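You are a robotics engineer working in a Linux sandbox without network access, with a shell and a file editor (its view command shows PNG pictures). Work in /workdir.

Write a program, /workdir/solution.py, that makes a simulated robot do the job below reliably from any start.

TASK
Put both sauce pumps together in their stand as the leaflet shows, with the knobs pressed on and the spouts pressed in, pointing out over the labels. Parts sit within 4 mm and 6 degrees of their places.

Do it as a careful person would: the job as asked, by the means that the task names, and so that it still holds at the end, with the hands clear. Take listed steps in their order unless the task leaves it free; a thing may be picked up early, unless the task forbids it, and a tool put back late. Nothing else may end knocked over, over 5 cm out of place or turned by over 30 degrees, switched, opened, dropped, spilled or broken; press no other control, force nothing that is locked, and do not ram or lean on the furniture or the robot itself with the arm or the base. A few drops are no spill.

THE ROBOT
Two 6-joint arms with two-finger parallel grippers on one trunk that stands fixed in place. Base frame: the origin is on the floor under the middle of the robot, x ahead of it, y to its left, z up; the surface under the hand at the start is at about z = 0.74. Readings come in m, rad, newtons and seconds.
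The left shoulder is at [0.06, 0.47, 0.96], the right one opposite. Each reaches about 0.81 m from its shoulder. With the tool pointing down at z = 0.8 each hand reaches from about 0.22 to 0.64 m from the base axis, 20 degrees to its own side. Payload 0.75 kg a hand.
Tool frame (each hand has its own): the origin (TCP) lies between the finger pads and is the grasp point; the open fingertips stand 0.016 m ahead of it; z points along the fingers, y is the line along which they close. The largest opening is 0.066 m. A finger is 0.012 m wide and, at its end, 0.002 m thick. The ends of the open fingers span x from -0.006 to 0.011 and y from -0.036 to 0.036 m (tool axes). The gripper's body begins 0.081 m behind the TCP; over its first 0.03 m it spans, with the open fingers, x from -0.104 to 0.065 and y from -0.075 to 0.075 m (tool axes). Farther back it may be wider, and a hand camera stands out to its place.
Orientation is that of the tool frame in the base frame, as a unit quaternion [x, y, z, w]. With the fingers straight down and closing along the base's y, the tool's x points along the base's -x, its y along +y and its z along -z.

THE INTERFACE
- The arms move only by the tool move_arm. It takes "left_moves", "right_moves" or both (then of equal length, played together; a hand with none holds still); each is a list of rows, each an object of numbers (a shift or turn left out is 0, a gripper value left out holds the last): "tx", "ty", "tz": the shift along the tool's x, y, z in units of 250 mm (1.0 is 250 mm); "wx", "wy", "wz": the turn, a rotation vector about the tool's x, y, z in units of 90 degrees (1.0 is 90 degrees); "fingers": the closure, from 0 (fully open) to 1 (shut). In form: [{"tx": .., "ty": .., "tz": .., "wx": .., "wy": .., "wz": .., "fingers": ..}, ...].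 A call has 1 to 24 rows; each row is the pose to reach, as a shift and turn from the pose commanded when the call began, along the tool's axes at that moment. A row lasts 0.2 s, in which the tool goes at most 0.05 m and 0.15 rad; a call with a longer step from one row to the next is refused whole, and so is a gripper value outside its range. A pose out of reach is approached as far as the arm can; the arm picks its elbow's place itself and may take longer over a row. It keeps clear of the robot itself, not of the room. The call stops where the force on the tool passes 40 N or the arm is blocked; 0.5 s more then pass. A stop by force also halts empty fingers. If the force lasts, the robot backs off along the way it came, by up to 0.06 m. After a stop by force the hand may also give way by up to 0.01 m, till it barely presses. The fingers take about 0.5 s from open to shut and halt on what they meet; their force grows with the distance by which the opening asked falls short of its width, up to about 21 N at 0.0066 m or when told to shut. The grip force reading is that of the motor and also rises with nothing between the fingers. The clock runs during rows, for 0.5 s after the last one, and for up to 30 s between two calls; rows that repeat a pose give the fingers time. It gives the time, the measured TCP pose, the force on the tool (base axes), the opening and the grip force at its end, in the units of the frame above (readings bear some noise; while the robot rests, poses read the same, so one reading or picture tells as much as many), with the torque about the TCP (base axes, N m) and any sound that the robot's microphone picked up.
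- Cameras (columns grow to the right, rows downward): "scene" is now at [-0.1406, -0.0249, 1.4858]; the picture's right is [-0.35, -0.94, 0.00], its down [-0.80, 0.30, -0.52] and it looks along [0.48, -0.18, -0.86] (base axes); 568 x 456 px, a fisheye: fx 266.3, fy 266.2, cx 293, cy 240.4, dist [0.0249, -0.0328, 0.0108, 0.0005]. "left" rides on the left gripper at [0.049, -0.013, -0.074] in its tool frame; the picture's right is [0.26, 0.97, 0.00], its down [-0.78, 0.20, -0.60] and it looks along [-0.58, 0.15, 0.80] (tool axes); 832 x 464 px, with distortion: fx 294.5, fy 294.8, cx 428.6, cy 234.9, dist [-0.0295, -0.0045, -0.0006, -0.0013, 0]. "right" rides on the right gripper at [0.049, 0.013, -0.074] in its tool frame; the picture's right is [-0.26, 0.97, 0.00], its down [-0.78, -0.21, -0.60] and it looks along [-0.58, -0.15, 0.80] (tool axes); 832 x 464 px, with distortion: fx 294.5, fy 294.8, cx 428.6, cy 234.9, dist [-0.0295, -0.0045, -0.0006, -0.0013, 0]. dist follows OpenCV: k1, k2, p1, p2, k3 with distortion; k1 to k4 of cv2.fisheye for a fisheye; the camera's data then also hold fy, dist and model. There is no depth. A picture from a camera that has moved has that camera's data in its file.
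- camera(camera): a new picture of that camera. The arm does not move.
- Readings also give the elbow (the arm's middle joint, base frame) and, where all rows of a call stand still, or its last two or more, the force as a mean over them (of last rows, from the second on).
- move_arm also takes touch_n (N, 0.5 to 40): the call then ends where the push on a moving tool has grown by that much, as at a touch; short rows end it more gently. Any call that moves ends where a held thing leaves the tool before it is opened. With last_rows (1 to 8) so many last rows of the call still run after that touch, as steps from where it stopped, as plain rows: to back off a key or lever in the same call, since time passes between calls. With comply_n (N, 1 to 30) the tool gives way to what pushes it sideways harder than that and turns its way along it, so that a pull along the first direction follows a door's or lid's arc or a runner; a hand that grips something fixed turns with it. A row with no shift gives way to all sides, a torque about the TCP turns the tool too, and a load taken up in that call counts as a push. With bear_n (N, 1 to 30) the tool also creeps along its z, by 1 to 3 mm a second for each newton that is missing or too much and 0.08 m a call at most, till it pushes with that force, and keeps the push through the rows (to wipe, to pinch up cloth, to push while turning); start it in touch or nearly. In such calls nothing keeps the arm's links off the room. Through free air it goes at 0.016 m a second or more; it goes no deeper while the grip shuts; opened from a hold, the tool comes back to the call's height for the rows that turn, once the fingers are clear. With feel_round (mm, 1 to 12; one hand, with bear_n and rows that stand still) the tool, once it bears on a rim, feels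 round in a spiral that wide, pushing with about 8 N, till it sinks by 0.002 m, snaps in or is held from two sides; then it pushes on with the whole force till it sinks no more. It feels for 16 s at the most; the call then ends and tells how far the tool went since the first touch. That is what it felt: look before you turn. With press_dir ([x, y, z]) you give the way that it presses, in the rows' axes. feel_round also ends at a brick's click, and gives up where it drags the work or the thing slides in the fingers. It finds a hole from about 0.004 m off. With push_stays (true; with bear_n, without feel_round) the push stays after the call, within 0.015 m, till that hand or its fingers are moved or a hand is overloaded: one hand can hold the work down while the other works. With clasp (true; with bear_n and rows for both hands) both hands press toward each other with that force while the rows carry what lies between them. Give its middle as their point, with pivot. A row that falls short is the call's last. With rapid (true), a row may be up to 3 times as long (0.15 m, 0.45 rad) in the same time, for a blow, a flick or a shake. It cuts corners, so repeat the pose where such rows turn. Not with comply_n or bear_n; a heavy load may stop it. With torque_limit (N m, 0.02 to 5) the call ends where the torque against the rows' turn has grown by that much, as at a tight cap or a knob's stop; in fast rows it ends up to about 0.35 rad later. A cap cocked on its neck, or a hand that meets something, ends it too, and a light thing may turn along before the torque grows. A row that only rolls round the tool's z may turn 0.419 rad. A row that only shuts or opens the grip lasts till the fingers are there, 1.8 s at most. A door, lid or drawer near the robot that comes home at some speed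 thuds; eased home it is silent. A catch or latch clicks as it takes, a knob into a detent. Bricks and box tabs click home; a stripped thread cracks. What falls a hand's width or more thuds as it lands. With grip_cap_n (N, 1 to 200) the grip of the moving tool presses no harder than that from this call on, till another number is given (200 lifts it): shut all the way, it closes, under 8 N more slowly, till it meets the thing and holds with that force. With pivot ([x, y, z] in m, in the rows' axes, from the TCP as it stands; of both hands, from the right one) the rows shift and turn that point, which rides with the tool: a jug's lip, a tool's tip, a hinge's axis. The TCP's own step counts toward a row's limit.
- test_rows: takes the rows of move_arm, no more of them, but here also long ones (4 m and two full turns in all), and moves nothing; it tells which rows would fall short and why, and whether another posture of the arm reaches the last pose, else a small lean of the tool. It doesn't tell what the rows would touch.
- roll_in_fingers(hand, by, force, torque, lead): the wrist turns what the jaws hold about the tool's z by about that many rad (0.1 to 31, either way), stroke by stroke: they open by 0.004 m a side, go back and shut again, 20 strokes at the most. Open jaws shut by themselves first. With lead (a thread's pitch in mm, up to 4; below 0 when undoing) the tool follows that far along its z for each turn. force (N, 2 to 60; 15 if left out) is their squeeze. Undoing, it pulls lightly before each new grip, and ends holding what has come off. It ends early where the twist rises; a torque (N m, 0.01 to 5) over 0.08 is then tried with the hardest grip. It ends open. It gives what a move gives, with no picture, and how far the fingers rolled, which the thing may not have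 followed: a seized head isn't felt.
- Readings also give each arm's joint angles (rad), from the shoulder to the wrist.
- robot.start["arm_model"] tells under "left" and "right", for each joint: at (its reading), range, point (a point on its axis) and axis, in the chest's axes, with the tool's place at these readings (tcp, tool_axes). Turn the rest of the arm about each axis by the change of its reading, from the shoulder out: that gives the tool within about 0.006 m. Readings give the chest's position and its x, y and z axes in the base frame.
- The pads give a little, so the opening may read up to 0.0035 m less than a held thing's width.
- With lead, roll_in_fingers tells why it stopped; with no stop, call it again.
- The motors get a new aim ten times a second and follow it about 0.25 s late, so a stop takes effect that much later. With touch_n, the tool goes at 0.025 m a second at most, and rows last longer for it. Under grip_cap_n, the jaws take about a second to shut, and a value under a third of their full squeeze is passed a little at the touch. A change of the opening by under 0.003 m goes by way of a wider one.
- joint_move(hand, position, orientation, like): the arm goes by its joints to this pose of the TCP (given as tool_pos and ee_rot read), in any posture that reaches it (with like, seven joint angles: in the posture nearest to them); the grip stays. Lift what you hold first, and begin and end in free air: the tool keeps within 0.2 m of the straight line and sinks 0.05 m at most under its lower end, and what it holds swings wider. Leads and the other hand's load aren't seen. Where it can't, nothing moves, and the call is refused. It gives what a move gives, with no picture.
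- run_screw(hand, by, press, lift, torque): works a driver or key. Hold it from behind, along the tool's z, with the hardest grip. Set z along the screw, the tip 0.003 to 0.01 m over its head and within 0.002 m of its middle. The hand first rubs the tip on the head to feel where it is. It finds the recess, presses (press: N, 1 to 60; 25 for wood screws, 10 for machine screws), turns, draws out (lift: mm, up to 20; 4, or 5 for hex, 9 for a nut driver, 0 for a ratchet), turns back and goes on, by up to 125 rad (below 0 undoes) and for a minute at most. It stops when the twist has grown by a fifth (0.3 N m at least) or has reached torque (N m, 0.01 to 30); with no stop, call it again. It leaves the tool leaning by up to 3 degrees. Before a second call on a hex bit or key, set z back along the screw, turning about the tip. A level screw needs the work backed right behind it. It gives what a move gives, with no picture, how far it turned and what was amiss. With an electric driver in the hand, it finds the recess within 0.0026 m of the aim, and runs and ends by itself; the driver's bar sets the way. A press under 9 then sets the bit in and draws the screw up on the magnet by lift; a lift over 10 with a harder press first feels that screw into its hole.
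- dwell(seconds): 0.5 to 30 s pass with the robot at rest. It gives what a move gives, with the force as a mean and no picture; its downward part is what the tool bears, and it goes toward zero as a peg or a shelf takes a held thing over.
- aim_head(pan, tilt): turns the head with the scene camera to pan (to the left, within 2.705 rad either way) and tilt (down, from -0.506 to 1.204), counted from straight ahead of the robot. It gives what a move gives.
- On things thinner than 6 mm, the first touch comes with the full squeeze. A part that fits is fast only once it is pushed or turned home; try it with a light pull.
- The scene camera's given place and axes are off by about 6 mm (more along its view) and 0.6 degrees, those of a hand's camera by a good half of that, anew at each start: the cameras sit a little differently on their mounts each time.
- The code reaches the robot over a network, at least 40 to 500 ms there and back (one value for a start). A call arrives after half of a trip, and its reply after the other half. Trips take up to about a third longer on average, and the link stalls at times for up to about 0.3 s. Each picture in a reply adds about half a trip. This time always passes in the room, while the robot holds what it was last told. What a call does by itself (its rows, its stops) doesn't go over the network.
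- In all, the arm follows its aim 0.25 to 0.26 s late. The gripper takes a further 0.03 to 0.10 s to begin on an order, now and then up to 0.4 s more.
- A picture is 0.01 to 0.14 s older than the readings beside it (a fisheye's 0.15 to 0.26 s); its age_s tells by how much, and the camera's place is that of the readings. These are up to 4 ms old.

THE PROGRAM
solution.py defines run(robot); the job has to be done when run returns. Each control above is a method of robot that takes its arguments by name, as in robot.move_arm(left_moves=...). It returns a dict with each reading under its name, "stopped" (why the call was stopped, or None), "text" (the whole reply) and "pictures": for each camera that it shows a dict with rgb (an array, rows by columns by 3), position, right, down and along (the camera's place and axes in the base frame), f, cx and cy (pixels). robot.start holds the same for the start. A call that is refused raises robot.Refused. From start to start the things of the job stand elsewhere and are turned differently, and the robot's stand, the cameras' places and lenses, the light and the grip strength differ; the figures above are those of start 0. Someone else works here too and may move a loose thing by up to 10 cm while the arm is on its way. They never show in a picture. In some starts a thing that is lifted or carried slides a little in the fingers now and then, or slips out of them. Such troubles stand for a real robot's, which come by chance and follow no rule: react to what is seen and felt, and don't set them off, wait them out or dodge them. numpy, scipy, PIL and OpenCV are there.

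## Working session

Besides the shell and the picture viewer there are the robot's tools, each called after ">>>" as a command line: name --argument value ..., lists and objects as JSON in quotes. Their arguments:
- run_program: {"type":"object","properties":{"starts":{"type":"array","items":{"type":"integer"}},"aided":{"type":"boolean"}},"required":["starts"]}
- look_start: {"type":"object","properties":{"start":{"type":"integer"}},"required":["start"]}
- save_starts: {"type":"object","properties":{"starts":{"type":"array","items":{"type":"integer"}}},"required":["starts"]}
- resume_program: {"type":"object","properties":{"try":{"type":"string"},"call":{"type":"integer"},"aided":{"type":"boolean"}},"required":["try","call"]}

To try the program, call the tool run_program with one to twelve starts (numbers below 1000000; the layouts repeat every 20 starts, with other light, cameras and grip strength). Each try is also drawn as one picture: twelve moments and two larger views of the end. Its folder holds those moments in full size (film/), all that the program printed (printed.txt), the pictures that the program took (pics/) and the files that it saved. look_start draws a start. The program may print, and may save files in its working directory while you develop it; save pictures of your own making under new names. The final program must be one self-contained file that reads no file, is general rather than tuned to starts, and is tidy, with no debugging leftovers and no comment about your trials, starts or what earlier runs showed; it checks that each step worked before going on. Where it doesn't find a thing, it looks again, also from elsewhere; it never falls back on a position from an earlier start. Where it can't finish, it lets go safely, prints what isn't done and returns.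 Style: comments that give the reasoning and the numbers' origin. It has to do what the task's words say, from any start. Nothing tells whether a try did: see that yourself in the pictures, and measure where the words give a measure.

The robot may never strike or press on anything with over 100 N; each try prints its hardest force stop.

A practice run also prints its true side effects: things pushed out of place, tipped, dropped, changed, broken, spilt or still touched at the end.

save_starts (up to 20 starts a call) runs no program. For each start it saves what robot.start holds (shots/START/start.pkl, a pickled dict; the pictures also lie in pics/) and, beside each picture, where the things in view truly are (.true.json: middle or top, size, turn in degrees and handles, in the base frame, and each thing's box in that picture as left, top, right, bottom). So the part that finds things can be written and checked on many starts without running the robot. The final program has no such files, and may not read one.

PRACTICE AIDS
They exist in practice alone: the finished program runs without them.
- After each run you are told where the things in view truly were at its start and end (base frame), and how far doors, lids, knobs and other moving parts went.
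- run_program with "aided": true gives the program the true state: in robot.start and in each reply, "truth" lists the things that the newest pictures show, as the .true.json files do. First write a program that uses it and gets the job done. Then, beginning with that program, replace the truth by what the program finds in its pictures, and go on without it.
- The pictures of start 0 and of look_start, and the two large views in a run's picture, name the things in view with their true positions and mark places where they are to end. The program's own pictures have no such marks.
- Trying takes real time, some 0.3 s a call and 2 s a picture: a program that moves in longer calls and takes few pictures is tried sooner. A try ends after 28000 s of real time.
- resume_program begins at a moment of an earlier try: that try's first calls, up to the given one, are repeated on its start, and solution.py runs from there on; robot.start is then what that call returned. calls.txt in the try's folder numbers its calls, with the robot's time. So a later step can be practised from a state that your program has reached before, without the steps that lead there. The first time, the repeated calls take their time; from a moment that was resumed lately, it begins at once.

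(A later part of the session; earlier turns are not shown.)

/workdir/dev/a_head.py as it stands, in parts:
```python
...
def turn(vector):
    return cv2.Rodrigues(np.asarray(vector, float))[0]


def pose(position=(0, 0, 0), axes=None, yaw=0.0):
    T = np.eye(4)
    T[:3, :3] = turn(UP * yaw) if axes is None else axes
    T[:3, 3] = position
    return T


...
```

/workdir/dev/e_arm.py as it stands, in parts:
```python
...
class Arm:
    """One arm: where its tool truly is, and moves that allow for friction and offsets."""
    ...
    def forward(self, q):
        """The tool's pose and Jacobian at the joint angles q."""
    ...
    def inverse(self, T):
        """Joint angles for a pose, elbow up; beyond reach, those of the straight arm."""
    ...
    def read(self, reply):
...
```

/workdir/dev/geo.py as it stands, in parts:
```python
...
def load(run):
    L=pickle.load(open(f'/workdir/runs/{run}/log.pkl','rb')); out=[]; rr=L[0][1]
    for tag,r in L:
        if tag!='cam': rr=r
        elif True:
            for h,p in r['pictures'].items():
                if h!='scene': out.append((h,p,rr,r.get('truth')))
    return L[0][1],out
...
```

View /workdir/m1.png

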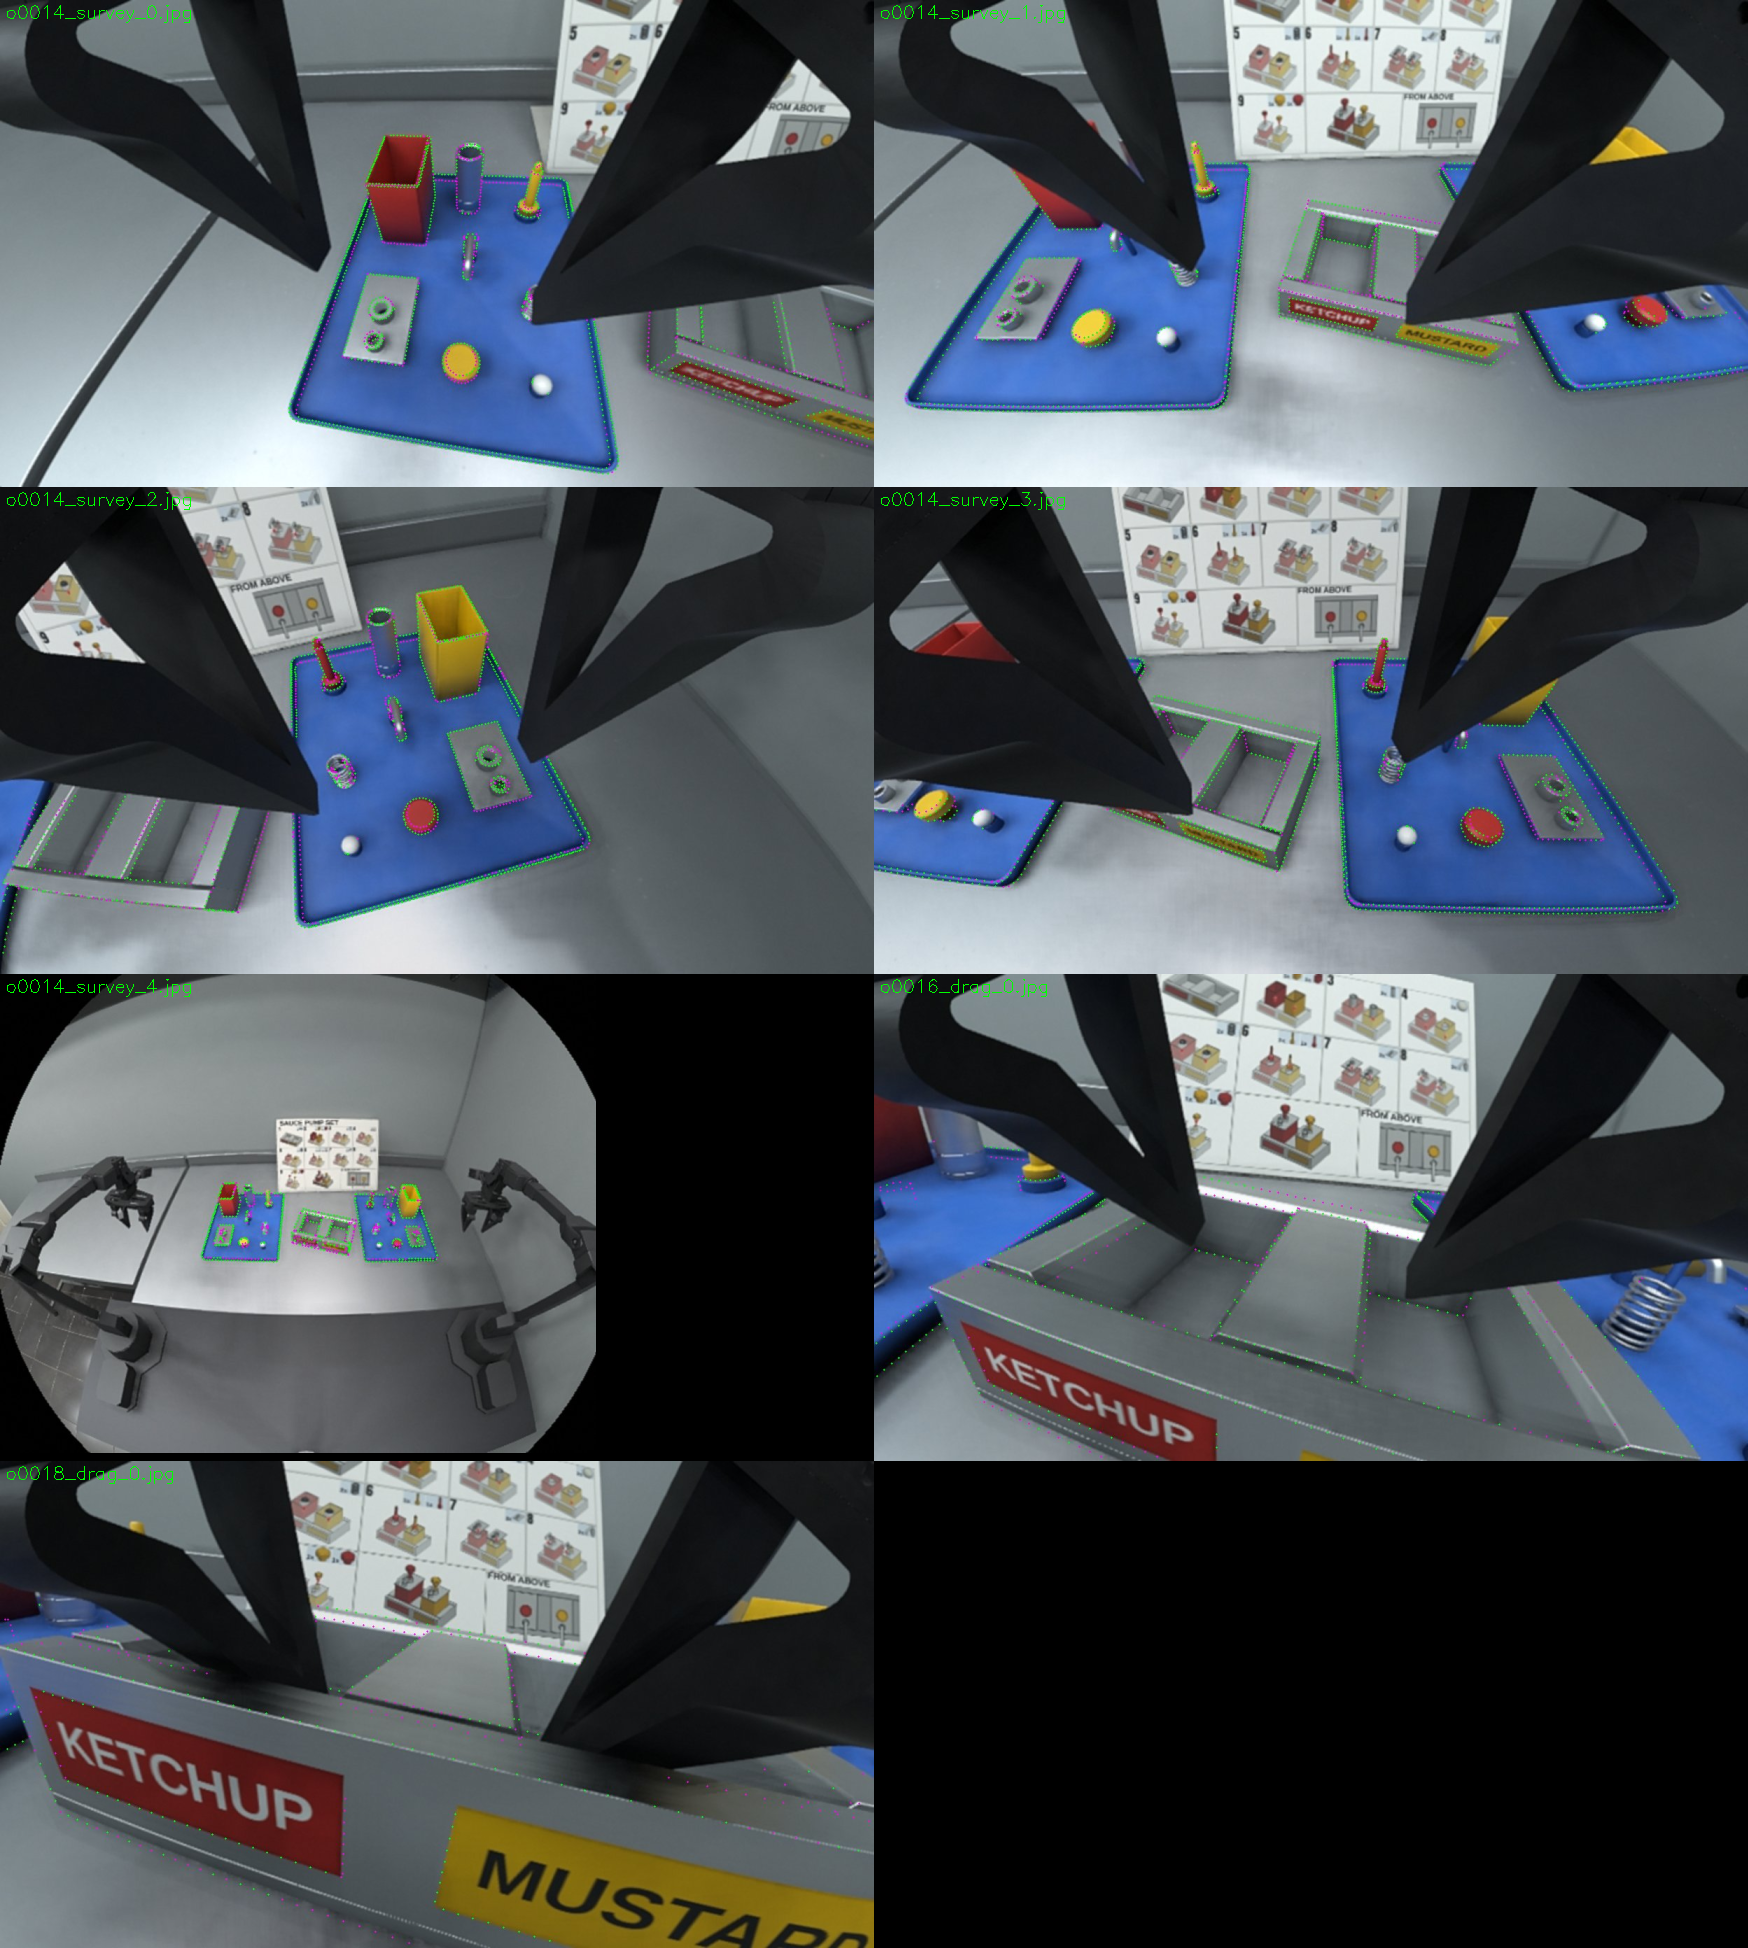

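```bash
cd /workdir; cat > /tmp/a.py <<'EOF'
import pickle,sys
for f in ['a_head','b_mesh','c_parts','d_vis','e_arm','f_bench','dbg']: exec(open(f'/workdir/dev/{f}.py').read())
np.set_printoptions(precision=2, suppress=True, linewidth=220)
class R: pass
r=R(); r.start=pickle.load(open('shots/0/start.pkl','rb'))
arms={s:Arm(r,s) for s in('left','right')}
def track(run):
    L=pickle.load(open(f'runs/{run}/log.pkl','rb')); C={}; out=[]
    for n,name,k,rep in L:
        for s,a in arms.items():
            if name=='joint_move' and k['hand']==s: C[s]=pose(k['position'],Rotation.from_quat(k['orientation']).as_matrix())
            elif name=='move_arm' and s+'_moves' in k:
                row=k[s+'_moves'][-1]
                C[s]=C[s]@pose(np.array([row.get(x,0) for x in('tx','ty','tz')])*.25,turn(np.array([row.get(x,0) for x in('wx','wy','wz')])*np.pi/2))
            else: continue
            T=pose(rep[s+'_tool_pos'],Rotation.from_quat(rep[s+'_ee_rot']).as_matrix())
            q=a.inverse(T); J=a.forward(q)[1]
            tau=-J.T@np.r_[rep[s+'_ft_force'],rep[s+'_moment']]
            out.append((n,s,name,q,a.inverse(C[s])-q,tau,rep))
    return out
if __name__=='__main__':
  for run in sys.argv[1:]:
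    for n,s,name,q,lead,tau,rep in track(run): print(n,s[0],name[:5],q,lead*1000,tau)
EOF
python /tmp/a.py 007_start0 007_start1
```

```text
1 l joint [-0.   -0.02  1.83  0.    1.35  0.  ] [  1.08 -18.71   0.8   -2.07  -4.08  -2.45] [-0.1   0.14  0.98 -0.06  0.46  0.02]
2 r joint [ 0.   -0.02  1.83  0.    1.36  0.  ] [ -2.79 -21.27   3.61  -0.09  -6.34  -4.77] [ 0.22 -0.13  0.82  0.11  0.54 -0.02]
5 l move_ [-0.57  0.53  1.2  -0.01  1.42 -0.58] [-3.48 -7.82 -8.52  2.99 -3.69 -3.87] [ 0.1  -0.35 -1.32  0.08 -0.79 -0.02]
7 l move_ [-0.89  0.82  0.79 -0.04  1.43 -0.69] [ -1.14  -3.07 -20.4   -1.84   4.46  -2.4 ] [-0.19 -0.41 -1.27 -0.16 -0.95 -0.04]
9 l move_ [-0.62  0.33  1.42 -0.1   1.36 -0.72] [  2.54 -27.51  -3.55  -1.74   4.78  -2.94] [-0.46 -0.12  1.1  -0.22  0.91 -0.04]
10 r move_ [0.4  0.36 1.44 0.   1.34 0.39] [  5.03  -6.08 -13.26  -2.1    1.22   3.23] [ 0.   -0.41 -1.57  0.06 -0.78 -0.  ]
12 r move_ [ 0.78  0.51  1.29 -0.11  1.22  0.51] [  5.27  -3.25 -20.45  -6.17   2.     1.59] [-0.2  -0.2  -1.24 -0.19 -0.9   0.01]
14 r move_ [ 0.46  0.19  1.61 -0.07  1.32  0.47] [ -1.58 -25.33   1.89   0.79   1.99   1.42] [-0.25 -0.01  1.47 -0.05  1.15  0.01]
15 l move_ [-0.94  1.34  0.34  0.28  1.04 -0.87] [  0.7  -14.28  -3.38  10.68  -4.9  -13.19] [ 0.63  0.63  0.03  0.12 -0.34 -0.01]
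17 l move_ [-0.94  1.36  0.43  0.32  0.92 -0.92] [-8.48  3.73  1.73 -5.94  5.11 -7.26] [-0.97  5.26  2.22 -0.59 -0.28 -0.11]
19 l move_ [-0.94  1.39  0.38  0.3   0.95 -0.9 ] [-15.7   15.22 -21.32 -12.66  16.57 -12.92] [-1.89  4.4   1.71 -0.91 -0.53 -0.24]
20 l move_ [-0.94  1.4   0.37  0.3   0.95 -0.9 ] [-13.72  10.18 -12.73  -7.86  17.98 -17.26] [-1.1   4.2   2.07 -0.55  0.25 -0.23]
21 l move_ [-0.94  1.35  0.45  0.32  0.91 -0.93] [-24.9  -10.91   6.58 -13.78  16.59 -25.76] [-1.26  5.24  5.51 -0.85  2.99 -0.21]
22 l move_ [-0.95  1.32  0.53  0.34  0.88 -0.96] [-37.91 -13.06  11.51  -9.23  15.59 -39.85] [-2.44  5.87  6.24 -1.31  3.16 -0.3 ]
23 l move_ [-0.96  1.28  0.61  0.36  0.85 -0.99] [-48.67 -11.12   6.34 -12.8   20.41 -41.15] [-2.74  5.84  6.56 -1.32  3.23 -0.25]
24 l move_ [-0.96  1.25  0.66  0.38  0.83 -1.04] [-57.35 -13.65  11.51 -19.05  12.47 -29.19] [-2.95  4.8   6.15 -1.5   3.25 -0.24]
25 l move_ [-0.97  1.22  0.72  0.4   0.81 -1.07] [-68.19 -12.44   6.94 -19.78  18.56 -33.06] [-4.18  5.05  6.25 -1.63  2.91 -0.25]
26 l move_ [-0.98  1.2   0.77  0.42  0.8  -1.11] [-77.97 -13.2    8.64 -22.33  17.38 -30.45] [-5.14  4.99  6.11 -1.76  2.46 -0.2 ]
27 l move_ [-0.99  1.18  0.81  0.43  0.79 -1.15] [-86.42 -15.13  11.8  -23.9   15.73 -31.05] [-5.57  4.59  6.02 -1.93  2.54 -0.26]
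28 l move_ [-1.    1.15  0.86  0.45  0.78 -1.19] [-93.95 -12.42   6.53 -26.64  14.85 -20.88] [-5.93  4.25  5.82 -1.95  2.22 -0.18]
29 l move_ [-1.02  1.13  0.9   0.47  0.77 -1.23] [-100.99  -10.89    2.83  -30.36   16.22  -19.44] [-6.42  3.04  4.26 -1.96  1.56 -0.19]
30 l move_ [-1.03  1.12  0.93  0.48  0.77 -1.26] [-106.88  -12.29    5.7   -30.53   12.8   -18.5 ] [-5.87  1.48  3.16 -2.03  0.94 -0.46]
31 l move_ [-1.05  1.1   0.96  0.49  0.77 -1.29] [-113.03  -14.82    9.9   -29.34    9.47  -20.67] [-7.95  3.61  4.52 -2.43  1.26 -0.17]
32 l move_ [-1.07  1.09  0.99  0.5   0.77 -1.33] [-111.87  -12.36    5.52  -30.19    3.51  -12.11] [-7.13  4.84  4.5  -2.23  0.84 -0.09]
33 l move_ [-1.07  1.09  0.99  0.49  0.78 -1.32] [-17.37  -1.07 -13.81 -10.85   8.79 -12.59] [-1.94  1.63 -0.22 -0.62 -0.56 -0.28]
34 l move_ [-1.07  1.09  0.98  0.48  0.78 -1.31] [-14.52  -2.11  -7.28  -1.52   6.93 -23.16] [-1.36  1.91  0.81 -0.6  -0.19 -0.19]
35 l move_ [-1.08  0.97  0.88  0.38  1.   -1.18] [ -0.18 -44.42  -6.91  -1.37  -7.6    2.69] [ 0.29 -1.45 -0.58  0.17  0.16  0.  ]
1 l joint [-0.   -0.02  1.83 -0.    1.35 -0.  ] [  2.47 -18.55   1.35   2.08  -2.8    2.  ] [ 0.35 -0.13  0.85  0.31  0.54  0.04]
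2 r joint [ 0.01 -0.02  1.83 -0.    1.35  0.01] [ -5.26 -17.51   2.05   1.93  -4.56  -5.7 ] [-0.01 -0.01  1.09  0.03  0.64  0.01]
5 l move_ [-0.53  0.5   1.24 -0.    1.41 -0.53] [ -3.73  -2.62 -16.63   1.97   0.99  -3.98] [-0.07 -0.33 -1.27 -0.04 -0.7  -0.02]
7 l move_ [-0.95  0.78  0.86  0.08  1.44 -0.68] [ -2.44  -8.98 -10.52   0.62  -2.66  -0.4 ] [-0.69 -1.13 -1.74 -0.14 -0.96  0.02]
9 l move_ [-0.67  0.31  1.46  0.01  1.38 -0.69] [ -1.1  -24.78  -2.31   4.03   2.47  -0.41] [ 0.13 -0.25  0.42  0.03  0.54 -0.01]
10 r move_ [0.38 0.39 1.4  0.01 1.35 0.37] [  4.59  -2.75 -17.34  -3.14   4.57   7.1 ] [-0.06 -0.16 -1.24  0.   -0.79  0.01]
12 r move_ [ 0.82  0.51  1.29 -0.09  1.24  0.56] [  1.16  -6.39 -11.14  -0.94  -5.8   -2.83] [-0.25 -0.03 -0.85 -0.12 -0.68 -0.02]
14 r move_ [ 0.45  0.12  1.7  -0.05  1.31  0.46] [ -1.31 -22.92   1.1    1.6    2.83   1.66] [-0.21  0.09  1.36 -0.    0.97  0.04]
15 r move_ [ 0.8   1.23  0.53 -0.21  1.21  0.79] [-2.31 -8.55 -9.17 -1.68  0.05 -2.75] [ 0.65  0.76  0.42  0.2  -0.   -0.03]
17 r move_ [ 0.81  1.25  0.61 -0.22  1.08  0.8 ] [ 1.28 -5.25 -0.22 -6.59 -5.23  2.75] [0.03 1.9  1.2  0.14 0.24 0.01]
19 r move_ [ 0.81  1.25  0.62 -0.23  1.07  0.81] [ 3.47 -3.76 -0.25 -2.69  0.8   4.47] [0.23 2.42 1.46 0.14 0.28 0.  ]
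20 r move_ [ 0.81  1.25  0.62 -0.24  1.07  0.82] [ 3.05 -4.15 -2.3   1.13  2.67  0.04] [ 0.79  1.84  0.45  0.11 -0.17 -0.01]
21 r move_ [ 0.81  1.22  0.69 -0.25  1.02  0.82] [ 11.55 -26.67   2.97   3.43  12.07  21.34] [0.43 1.84 4.27 0.44 2.78 0.2 ]
22 r move_ [ 0.82  1.18  0.76 -0.26  0.99  0.85] [ 22.05 -28.07   5.72   5.88  12.31  19.22] [1.27 1.28 4.26 0.64 3.   0.1 ]
23 r move_ [ 0.83  1.15  0.83 -0.27  0.96  0.89] [ 30.75 -28.01   5.15  11.13  11.8    9.77] [1.73 1.19 3.83 0.86 2.56 0.03]
24 r move_ [ 0.83  1.12  0.88 -0.28  0.94  0.91] [ 40.06 -32.41  13.65  12.26   6.91  14.17] [2.21 1.01 4.31 0.98 2.9  0.15]
25 r move_ [ 0.84  1.09  0.94 -0.29  0.91  0.94] [ 48.42 -30.1    9.06  13.79   8.59   9.8 ] [2.98 1.95 5.   1.22 2.86 0.06]
26 r move_ [ 0.85  1.07  0.99 -0.3   0.89  0.98] [ 54.31 -29.81   8.78  19.44   6.75  -0.55] [ 3.49  1.6   4.51  1.24  2.42 -0.01]
27 r move_ [ 0.86  1.04  1.05 -0.31  0.87  0.99] [ 61.28 -26.65   1.3   19.38  13.58   7.9 ] [4.05 1.08 4.   1.49 2.03 0.11]
28 r move_ [ 0.88  1.02  1.09 -0.32  0.85  1.03] [ 66.6  -28.01   3.97  21.56  11.27   1.23] [4.01 1.9  4.62 1.4  2.1  0.14]
29 r move_ [ 0.89  1.    1.13 -0.33  0.84  1.06] [ 73.09 -29.92   7.11  23.14   8.44  -7.94] [ 5.1   1.27  4.19  1.72  2.21 -0.  ]
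30 r move_ [ 0.9   0.98  1.17 -0.33  0.82  1.08] [ 79.43 -28.89   4.65  22.63  12.71   3.06] [ 5.43  0.86  3.62  1.94  1.66 -0.06]
31 r move_ [ 0.92  0.96  1.21 -0.34  0.81  1.1 ] [ 83.28 -29.6    8.29  19.42   6.15   9.38] [5.38 0.66 3.03 1.83 1.34 0.01]
32 r move_ [ 0.94  0.94  1.25 -0.35  0.8   1.14] [ 85.34 -27.69   4.58  19.95   4.88   0.17] [ 6.3   1.24  3.08  1.98  0.99 -0.04]
33 r move_ [ 0.94  0.94  1.25 -0.34  0.8   1.14] [  2.86 -18.9  -10.32  -3.23   3.76   5.88] [ 0.49 -2.96 -1.19 -0.18  0.16 -0.01]
34 r move_ [ 0.94  0.94  1.25 -0.34  0.8   1.14] [  2.66 -19.45  -9.63  -1.94   1.5    3.15] [ 0.18 -0.35 -0.34 -0.   -0.07 -0.01]
35 r move_ [ 0.94  0.78  1.16 -0.29  1.04  1.06] [ -2.62 -35.37 -15.42  -0.89   5.62  -1.3 ] [-0.24 -1.13 -0.4  -0.11  0.24  0.01]
```

```bash
cd /workdir; cat > /tmp/b.py <<'EOF'
exec(open('/tmp/a.py').read().split("if __name__")[0])
# stiffness: regress the torque of the wrench reading on the lead during the drags
D=[x for run in('007_start0','007_start1','007_start2') for x in track(run) if 21<=x[0]<=32]
for run in('007_start0','007_start1','007_start2'):
    D=[x for x in track(run) if 21<=x[0]<=34]
    L=np.array([x[4] for x in D]); T=np.array([x[5] for x in D])
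    print(run,[np.polyfit(L[:,j],T[:,j],1).round(2).tolist()+[round(np.corrcoef(L[:,j],T[:,j])[0,1],2)] for j in range(6)])
L=pickle.load(open('runs/007_start0/log.pkl','rb')); print(L[19][3]['text'])
print(r.start['arm_model']['left'])
EOF
python /tmp/b.py; grep -n "stand" runs/006_start0/printed.txt | head; python - <<'EOF'
import json
for i in range(20):
    t={x['name']:x for x in json.load(open(f'/workdir/shots/{i}/pics/000_scene.true.json'))['things']}
    print(i,[(n,t[n]['centre'][:2],t[n]['yaw']+90) for n in('pump stand','red jar','yellow jar') if n in t])
EOF
```

```text
007_start0 [[61.3, -0.14, np.float64(0.98)], [-219.59, 1.64, np.float64(-0.62)], [263.6, 3.32, np.float64(0.91)], [57.68, -0.43, np.float64(0.92)], [204.49, -0.86, np.float64(0.77)], [1.89, -0.18, np.float64(0.2)]]
007_start1 [[69.32, -0.2, np.float64(0.99)], [-256.36, -6.14, np.float64(-0.78)], [242.56, 2.41, np.float64(0.87)], [73.22, 0.13, np.float64(0.96)], [183.67, 0.34, np.float64(0.7)], [6.76, 0.0, np.float64(0.67)]]
007_start2 [[65.43, 0.05, np.float64(0.99)], [-223.78, -5.94, np.float64(-0.8)], [207.12, 2.26, np.float64(0.9)], [67.43, 0.33, np.float64(0.93)], [271.75, 0.14, np.float64(0.57)], [8.69, -0.03, np.float64(0.93)]]
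t: 51.7
left_tool_pos: [0.5002, -0.0502, 0.7816]
left_ee_rot: [0.078, 0.965, -0.083, 0.236]
left_ft_force: [0.1, 3.2, 6.6]
left_mean force: [1.43, 2.32, 6.73]
left_moment: [-0.2, 0.0, -0.36]
left_finger_gap: 0.0418
left_grip_force: 21.0
left_joint angles: [0.939, 1.203, 0.0, 0.559, -0.297, 0.956, 0.897]
left_elbow: [0.2378, 0.2251, 1.0134]
right_tool_pos: [0.3811, -0.3263, 0.9945]
right_ee_rot: [-0.002, 0.999, -0.027, 0.025]
right_ft_force: [1.8, 1.6, -0.5]
right_mean force: [1.69, 0.85, -0.01]
right_moment: [-0.03, -0.08, -0.03]
right_finger_gap: 0.0661
right_grip_force: 0.0
right_joint angles: [0.461, -0.016, 0.0, 1.812, -0.072, 1.325, 0.473]
right_elbow: [0.1097, -0.4477, 1.2589]
left joints allow a turn about the tool's z of: [3.84, -2.094]
chest position: [0.0, -0.0002, 0.96]
chest axes: [[1.0, 0.0, 0.0], [0.0, 1.0, 0.0001], [0.0, -0.0001, 1.0]]
head pan, tilt: [0.0, 0.848]
{'at': [-0.57282, 0.03176, 0.0, 1.54706, -0.00087, 1.59209, -0.5709], 'range': [[-3.05433, 3.05433], [-1.81514, 1.22173], [0.0, 0.0], [0.03491, 3.10669], [-3.05433, 3.05433], [-1.8326, 2.19911], [-3.05433, 3.05433]], 'point': [[0.06, 0.47, -0.048], [0.06, 0.47, 0.0], [0.06, 0.47, 0.0], [0.118, 0.5074, 0.298], [0.2861, 0.6158, 0.2964], [0.3701, 0.67, 0.2956], [0.3675, 0.6684, 0.1909]], 'axis': [[0.0, 0.0, -1.0], [-0.542, 0.8404, 0.0], [0.0, 0.0, 0.0], [-0.542, 0.8404, 0.0], [-0.8403, -0.542, 0.008], [-0.542, 0.8404, 0.0008], [0.0251, 0.0152, 0.9996]], 'slides': [False, False, False, False, False, False, False], 'tcp': [0.3652, 0.667, 0.0959], 'tool_axes': [[-0.9997, -0.0026, 0.0243], [-0.0029, 0.9999, -0.0152], [-0.0243, -0.0152, -0.9996]]}
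0 [('pump stand', [0.525, -0.061], -16.0), ('red jar', [0.66, 0.3], 0.0), ('yellow jar', [0.66, -0.4], 0.0)]
1 [('pump stand', [0.546, -0.052], 5.0), ('red jar', [0.645, 0.307], 3.0), ('yellow jar', [0.65, -0.407], 1.0)]
2 [('pump stand', [0.557, -0.049], 11.0), ('red jar', [0.66, 0.3], 0.0), ('yellow jar', [0.618, -0.389], 6.0)]
3 [('pump stand', [0.529, -0.056], 15.0), ('red jar', [0.653, 0.284], 0.0), ('yellow jar', [0.649, -0.396], 3.0)]
4 [('pump stand', [0.571, -0.053], -29.0), ('red jar', [0.66, 0.3], 0.0), ('yellow jar', [0.609, -0.413], -2.0)]
5 [('pump stand', [0.592, -0.041], 12.0), ('red jar', [0.66, 0.3], 0.0), ('yellow jar', [0.614, -0.395], -5.0)]
6 [('pump stand', [0.572, -0.059], -8.0), ('red jar', [0.654, 0.309], -1.0), ('yellow jar', [0.655, -0.401], 2.0)]
7 [('pump stand', [0.6, -0.038], -1.0), ('red jar', [0.657, 0.316], -1.0), ('yellow jar', [0.643, -0.395], -1.0)]
8 [('pump stand', [0.506, -0.03], -3.0), ('red jar', [0.66, 0.3], 0.0), ('yellow jar', [0.62, -0.391], -2.0)]
9 [('pump stand', [0.572, -0.045], 13.0), ('red jar', [0.66, 0.3], 0.0), ('yellow jar', [0.646, -0.412], 3.0)]
10 [('pump stand', [0.497, -0.036], -5.0), ('red jar', [0.65, 0.302], 0.0), ('yellow jar', [0.629, -0.395], -7.0)]
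11 [('pump stand', [0.515, -0.065], 13.0), ('red jar', [0.651, 0.312], 0.0), ('yellow jar', [0.66, -0.4], 0.0)]
12 [('pump stand', [0.514, -0.06], -17.0), ('red jar', [0.66, 0.3], 0.0), ('yellow jar', [0.626, -0.416], 0.0)]
13 [('pump stand', [0.606, -0.063], -3.0), ('red jar', [0.651, 0.295], 0.0), ('yellow jar', [0.622, -0.402], 5.0)]
14 [('pump stand', [0.521, -0.047], -24.0), ('red jar', [0.66, 0.3], 0.0), ('yellow jar', [0.632, -0.402], -3.0)]
15 [('pump stand', [0.583, -0.064], -14.0), ('red jar', [0.66, 0.3], 0.0), ('yellow jar', [0.657, -0.4], 2.0)]
16 [('pump stand', [0.538, -0.062], 13.0), ('red jar', [0.657, 0.303], -1.0), ('yellow jar', [0.635, -0.404], -2.0)]
17 [('pump stand', [0.519, -0.05], 21.0), ('red jar', [0.66, 0.3], 0.0), ('yellow jar', [0.66, -0.4], 0.0)]
18 [('pump stand', [0.597, -0.048], -22.0), ('red jar', [0.66, 0.3], 0.0), ('yellow jar', [0.633, -0.391], 0.0)]
19 [('pump stand', [0.607, -0.045], 16.0), ('red jar', [0.66, 0.3], 0.0), ('yellow jar', [0.64, -0.399], -2.0)]
```

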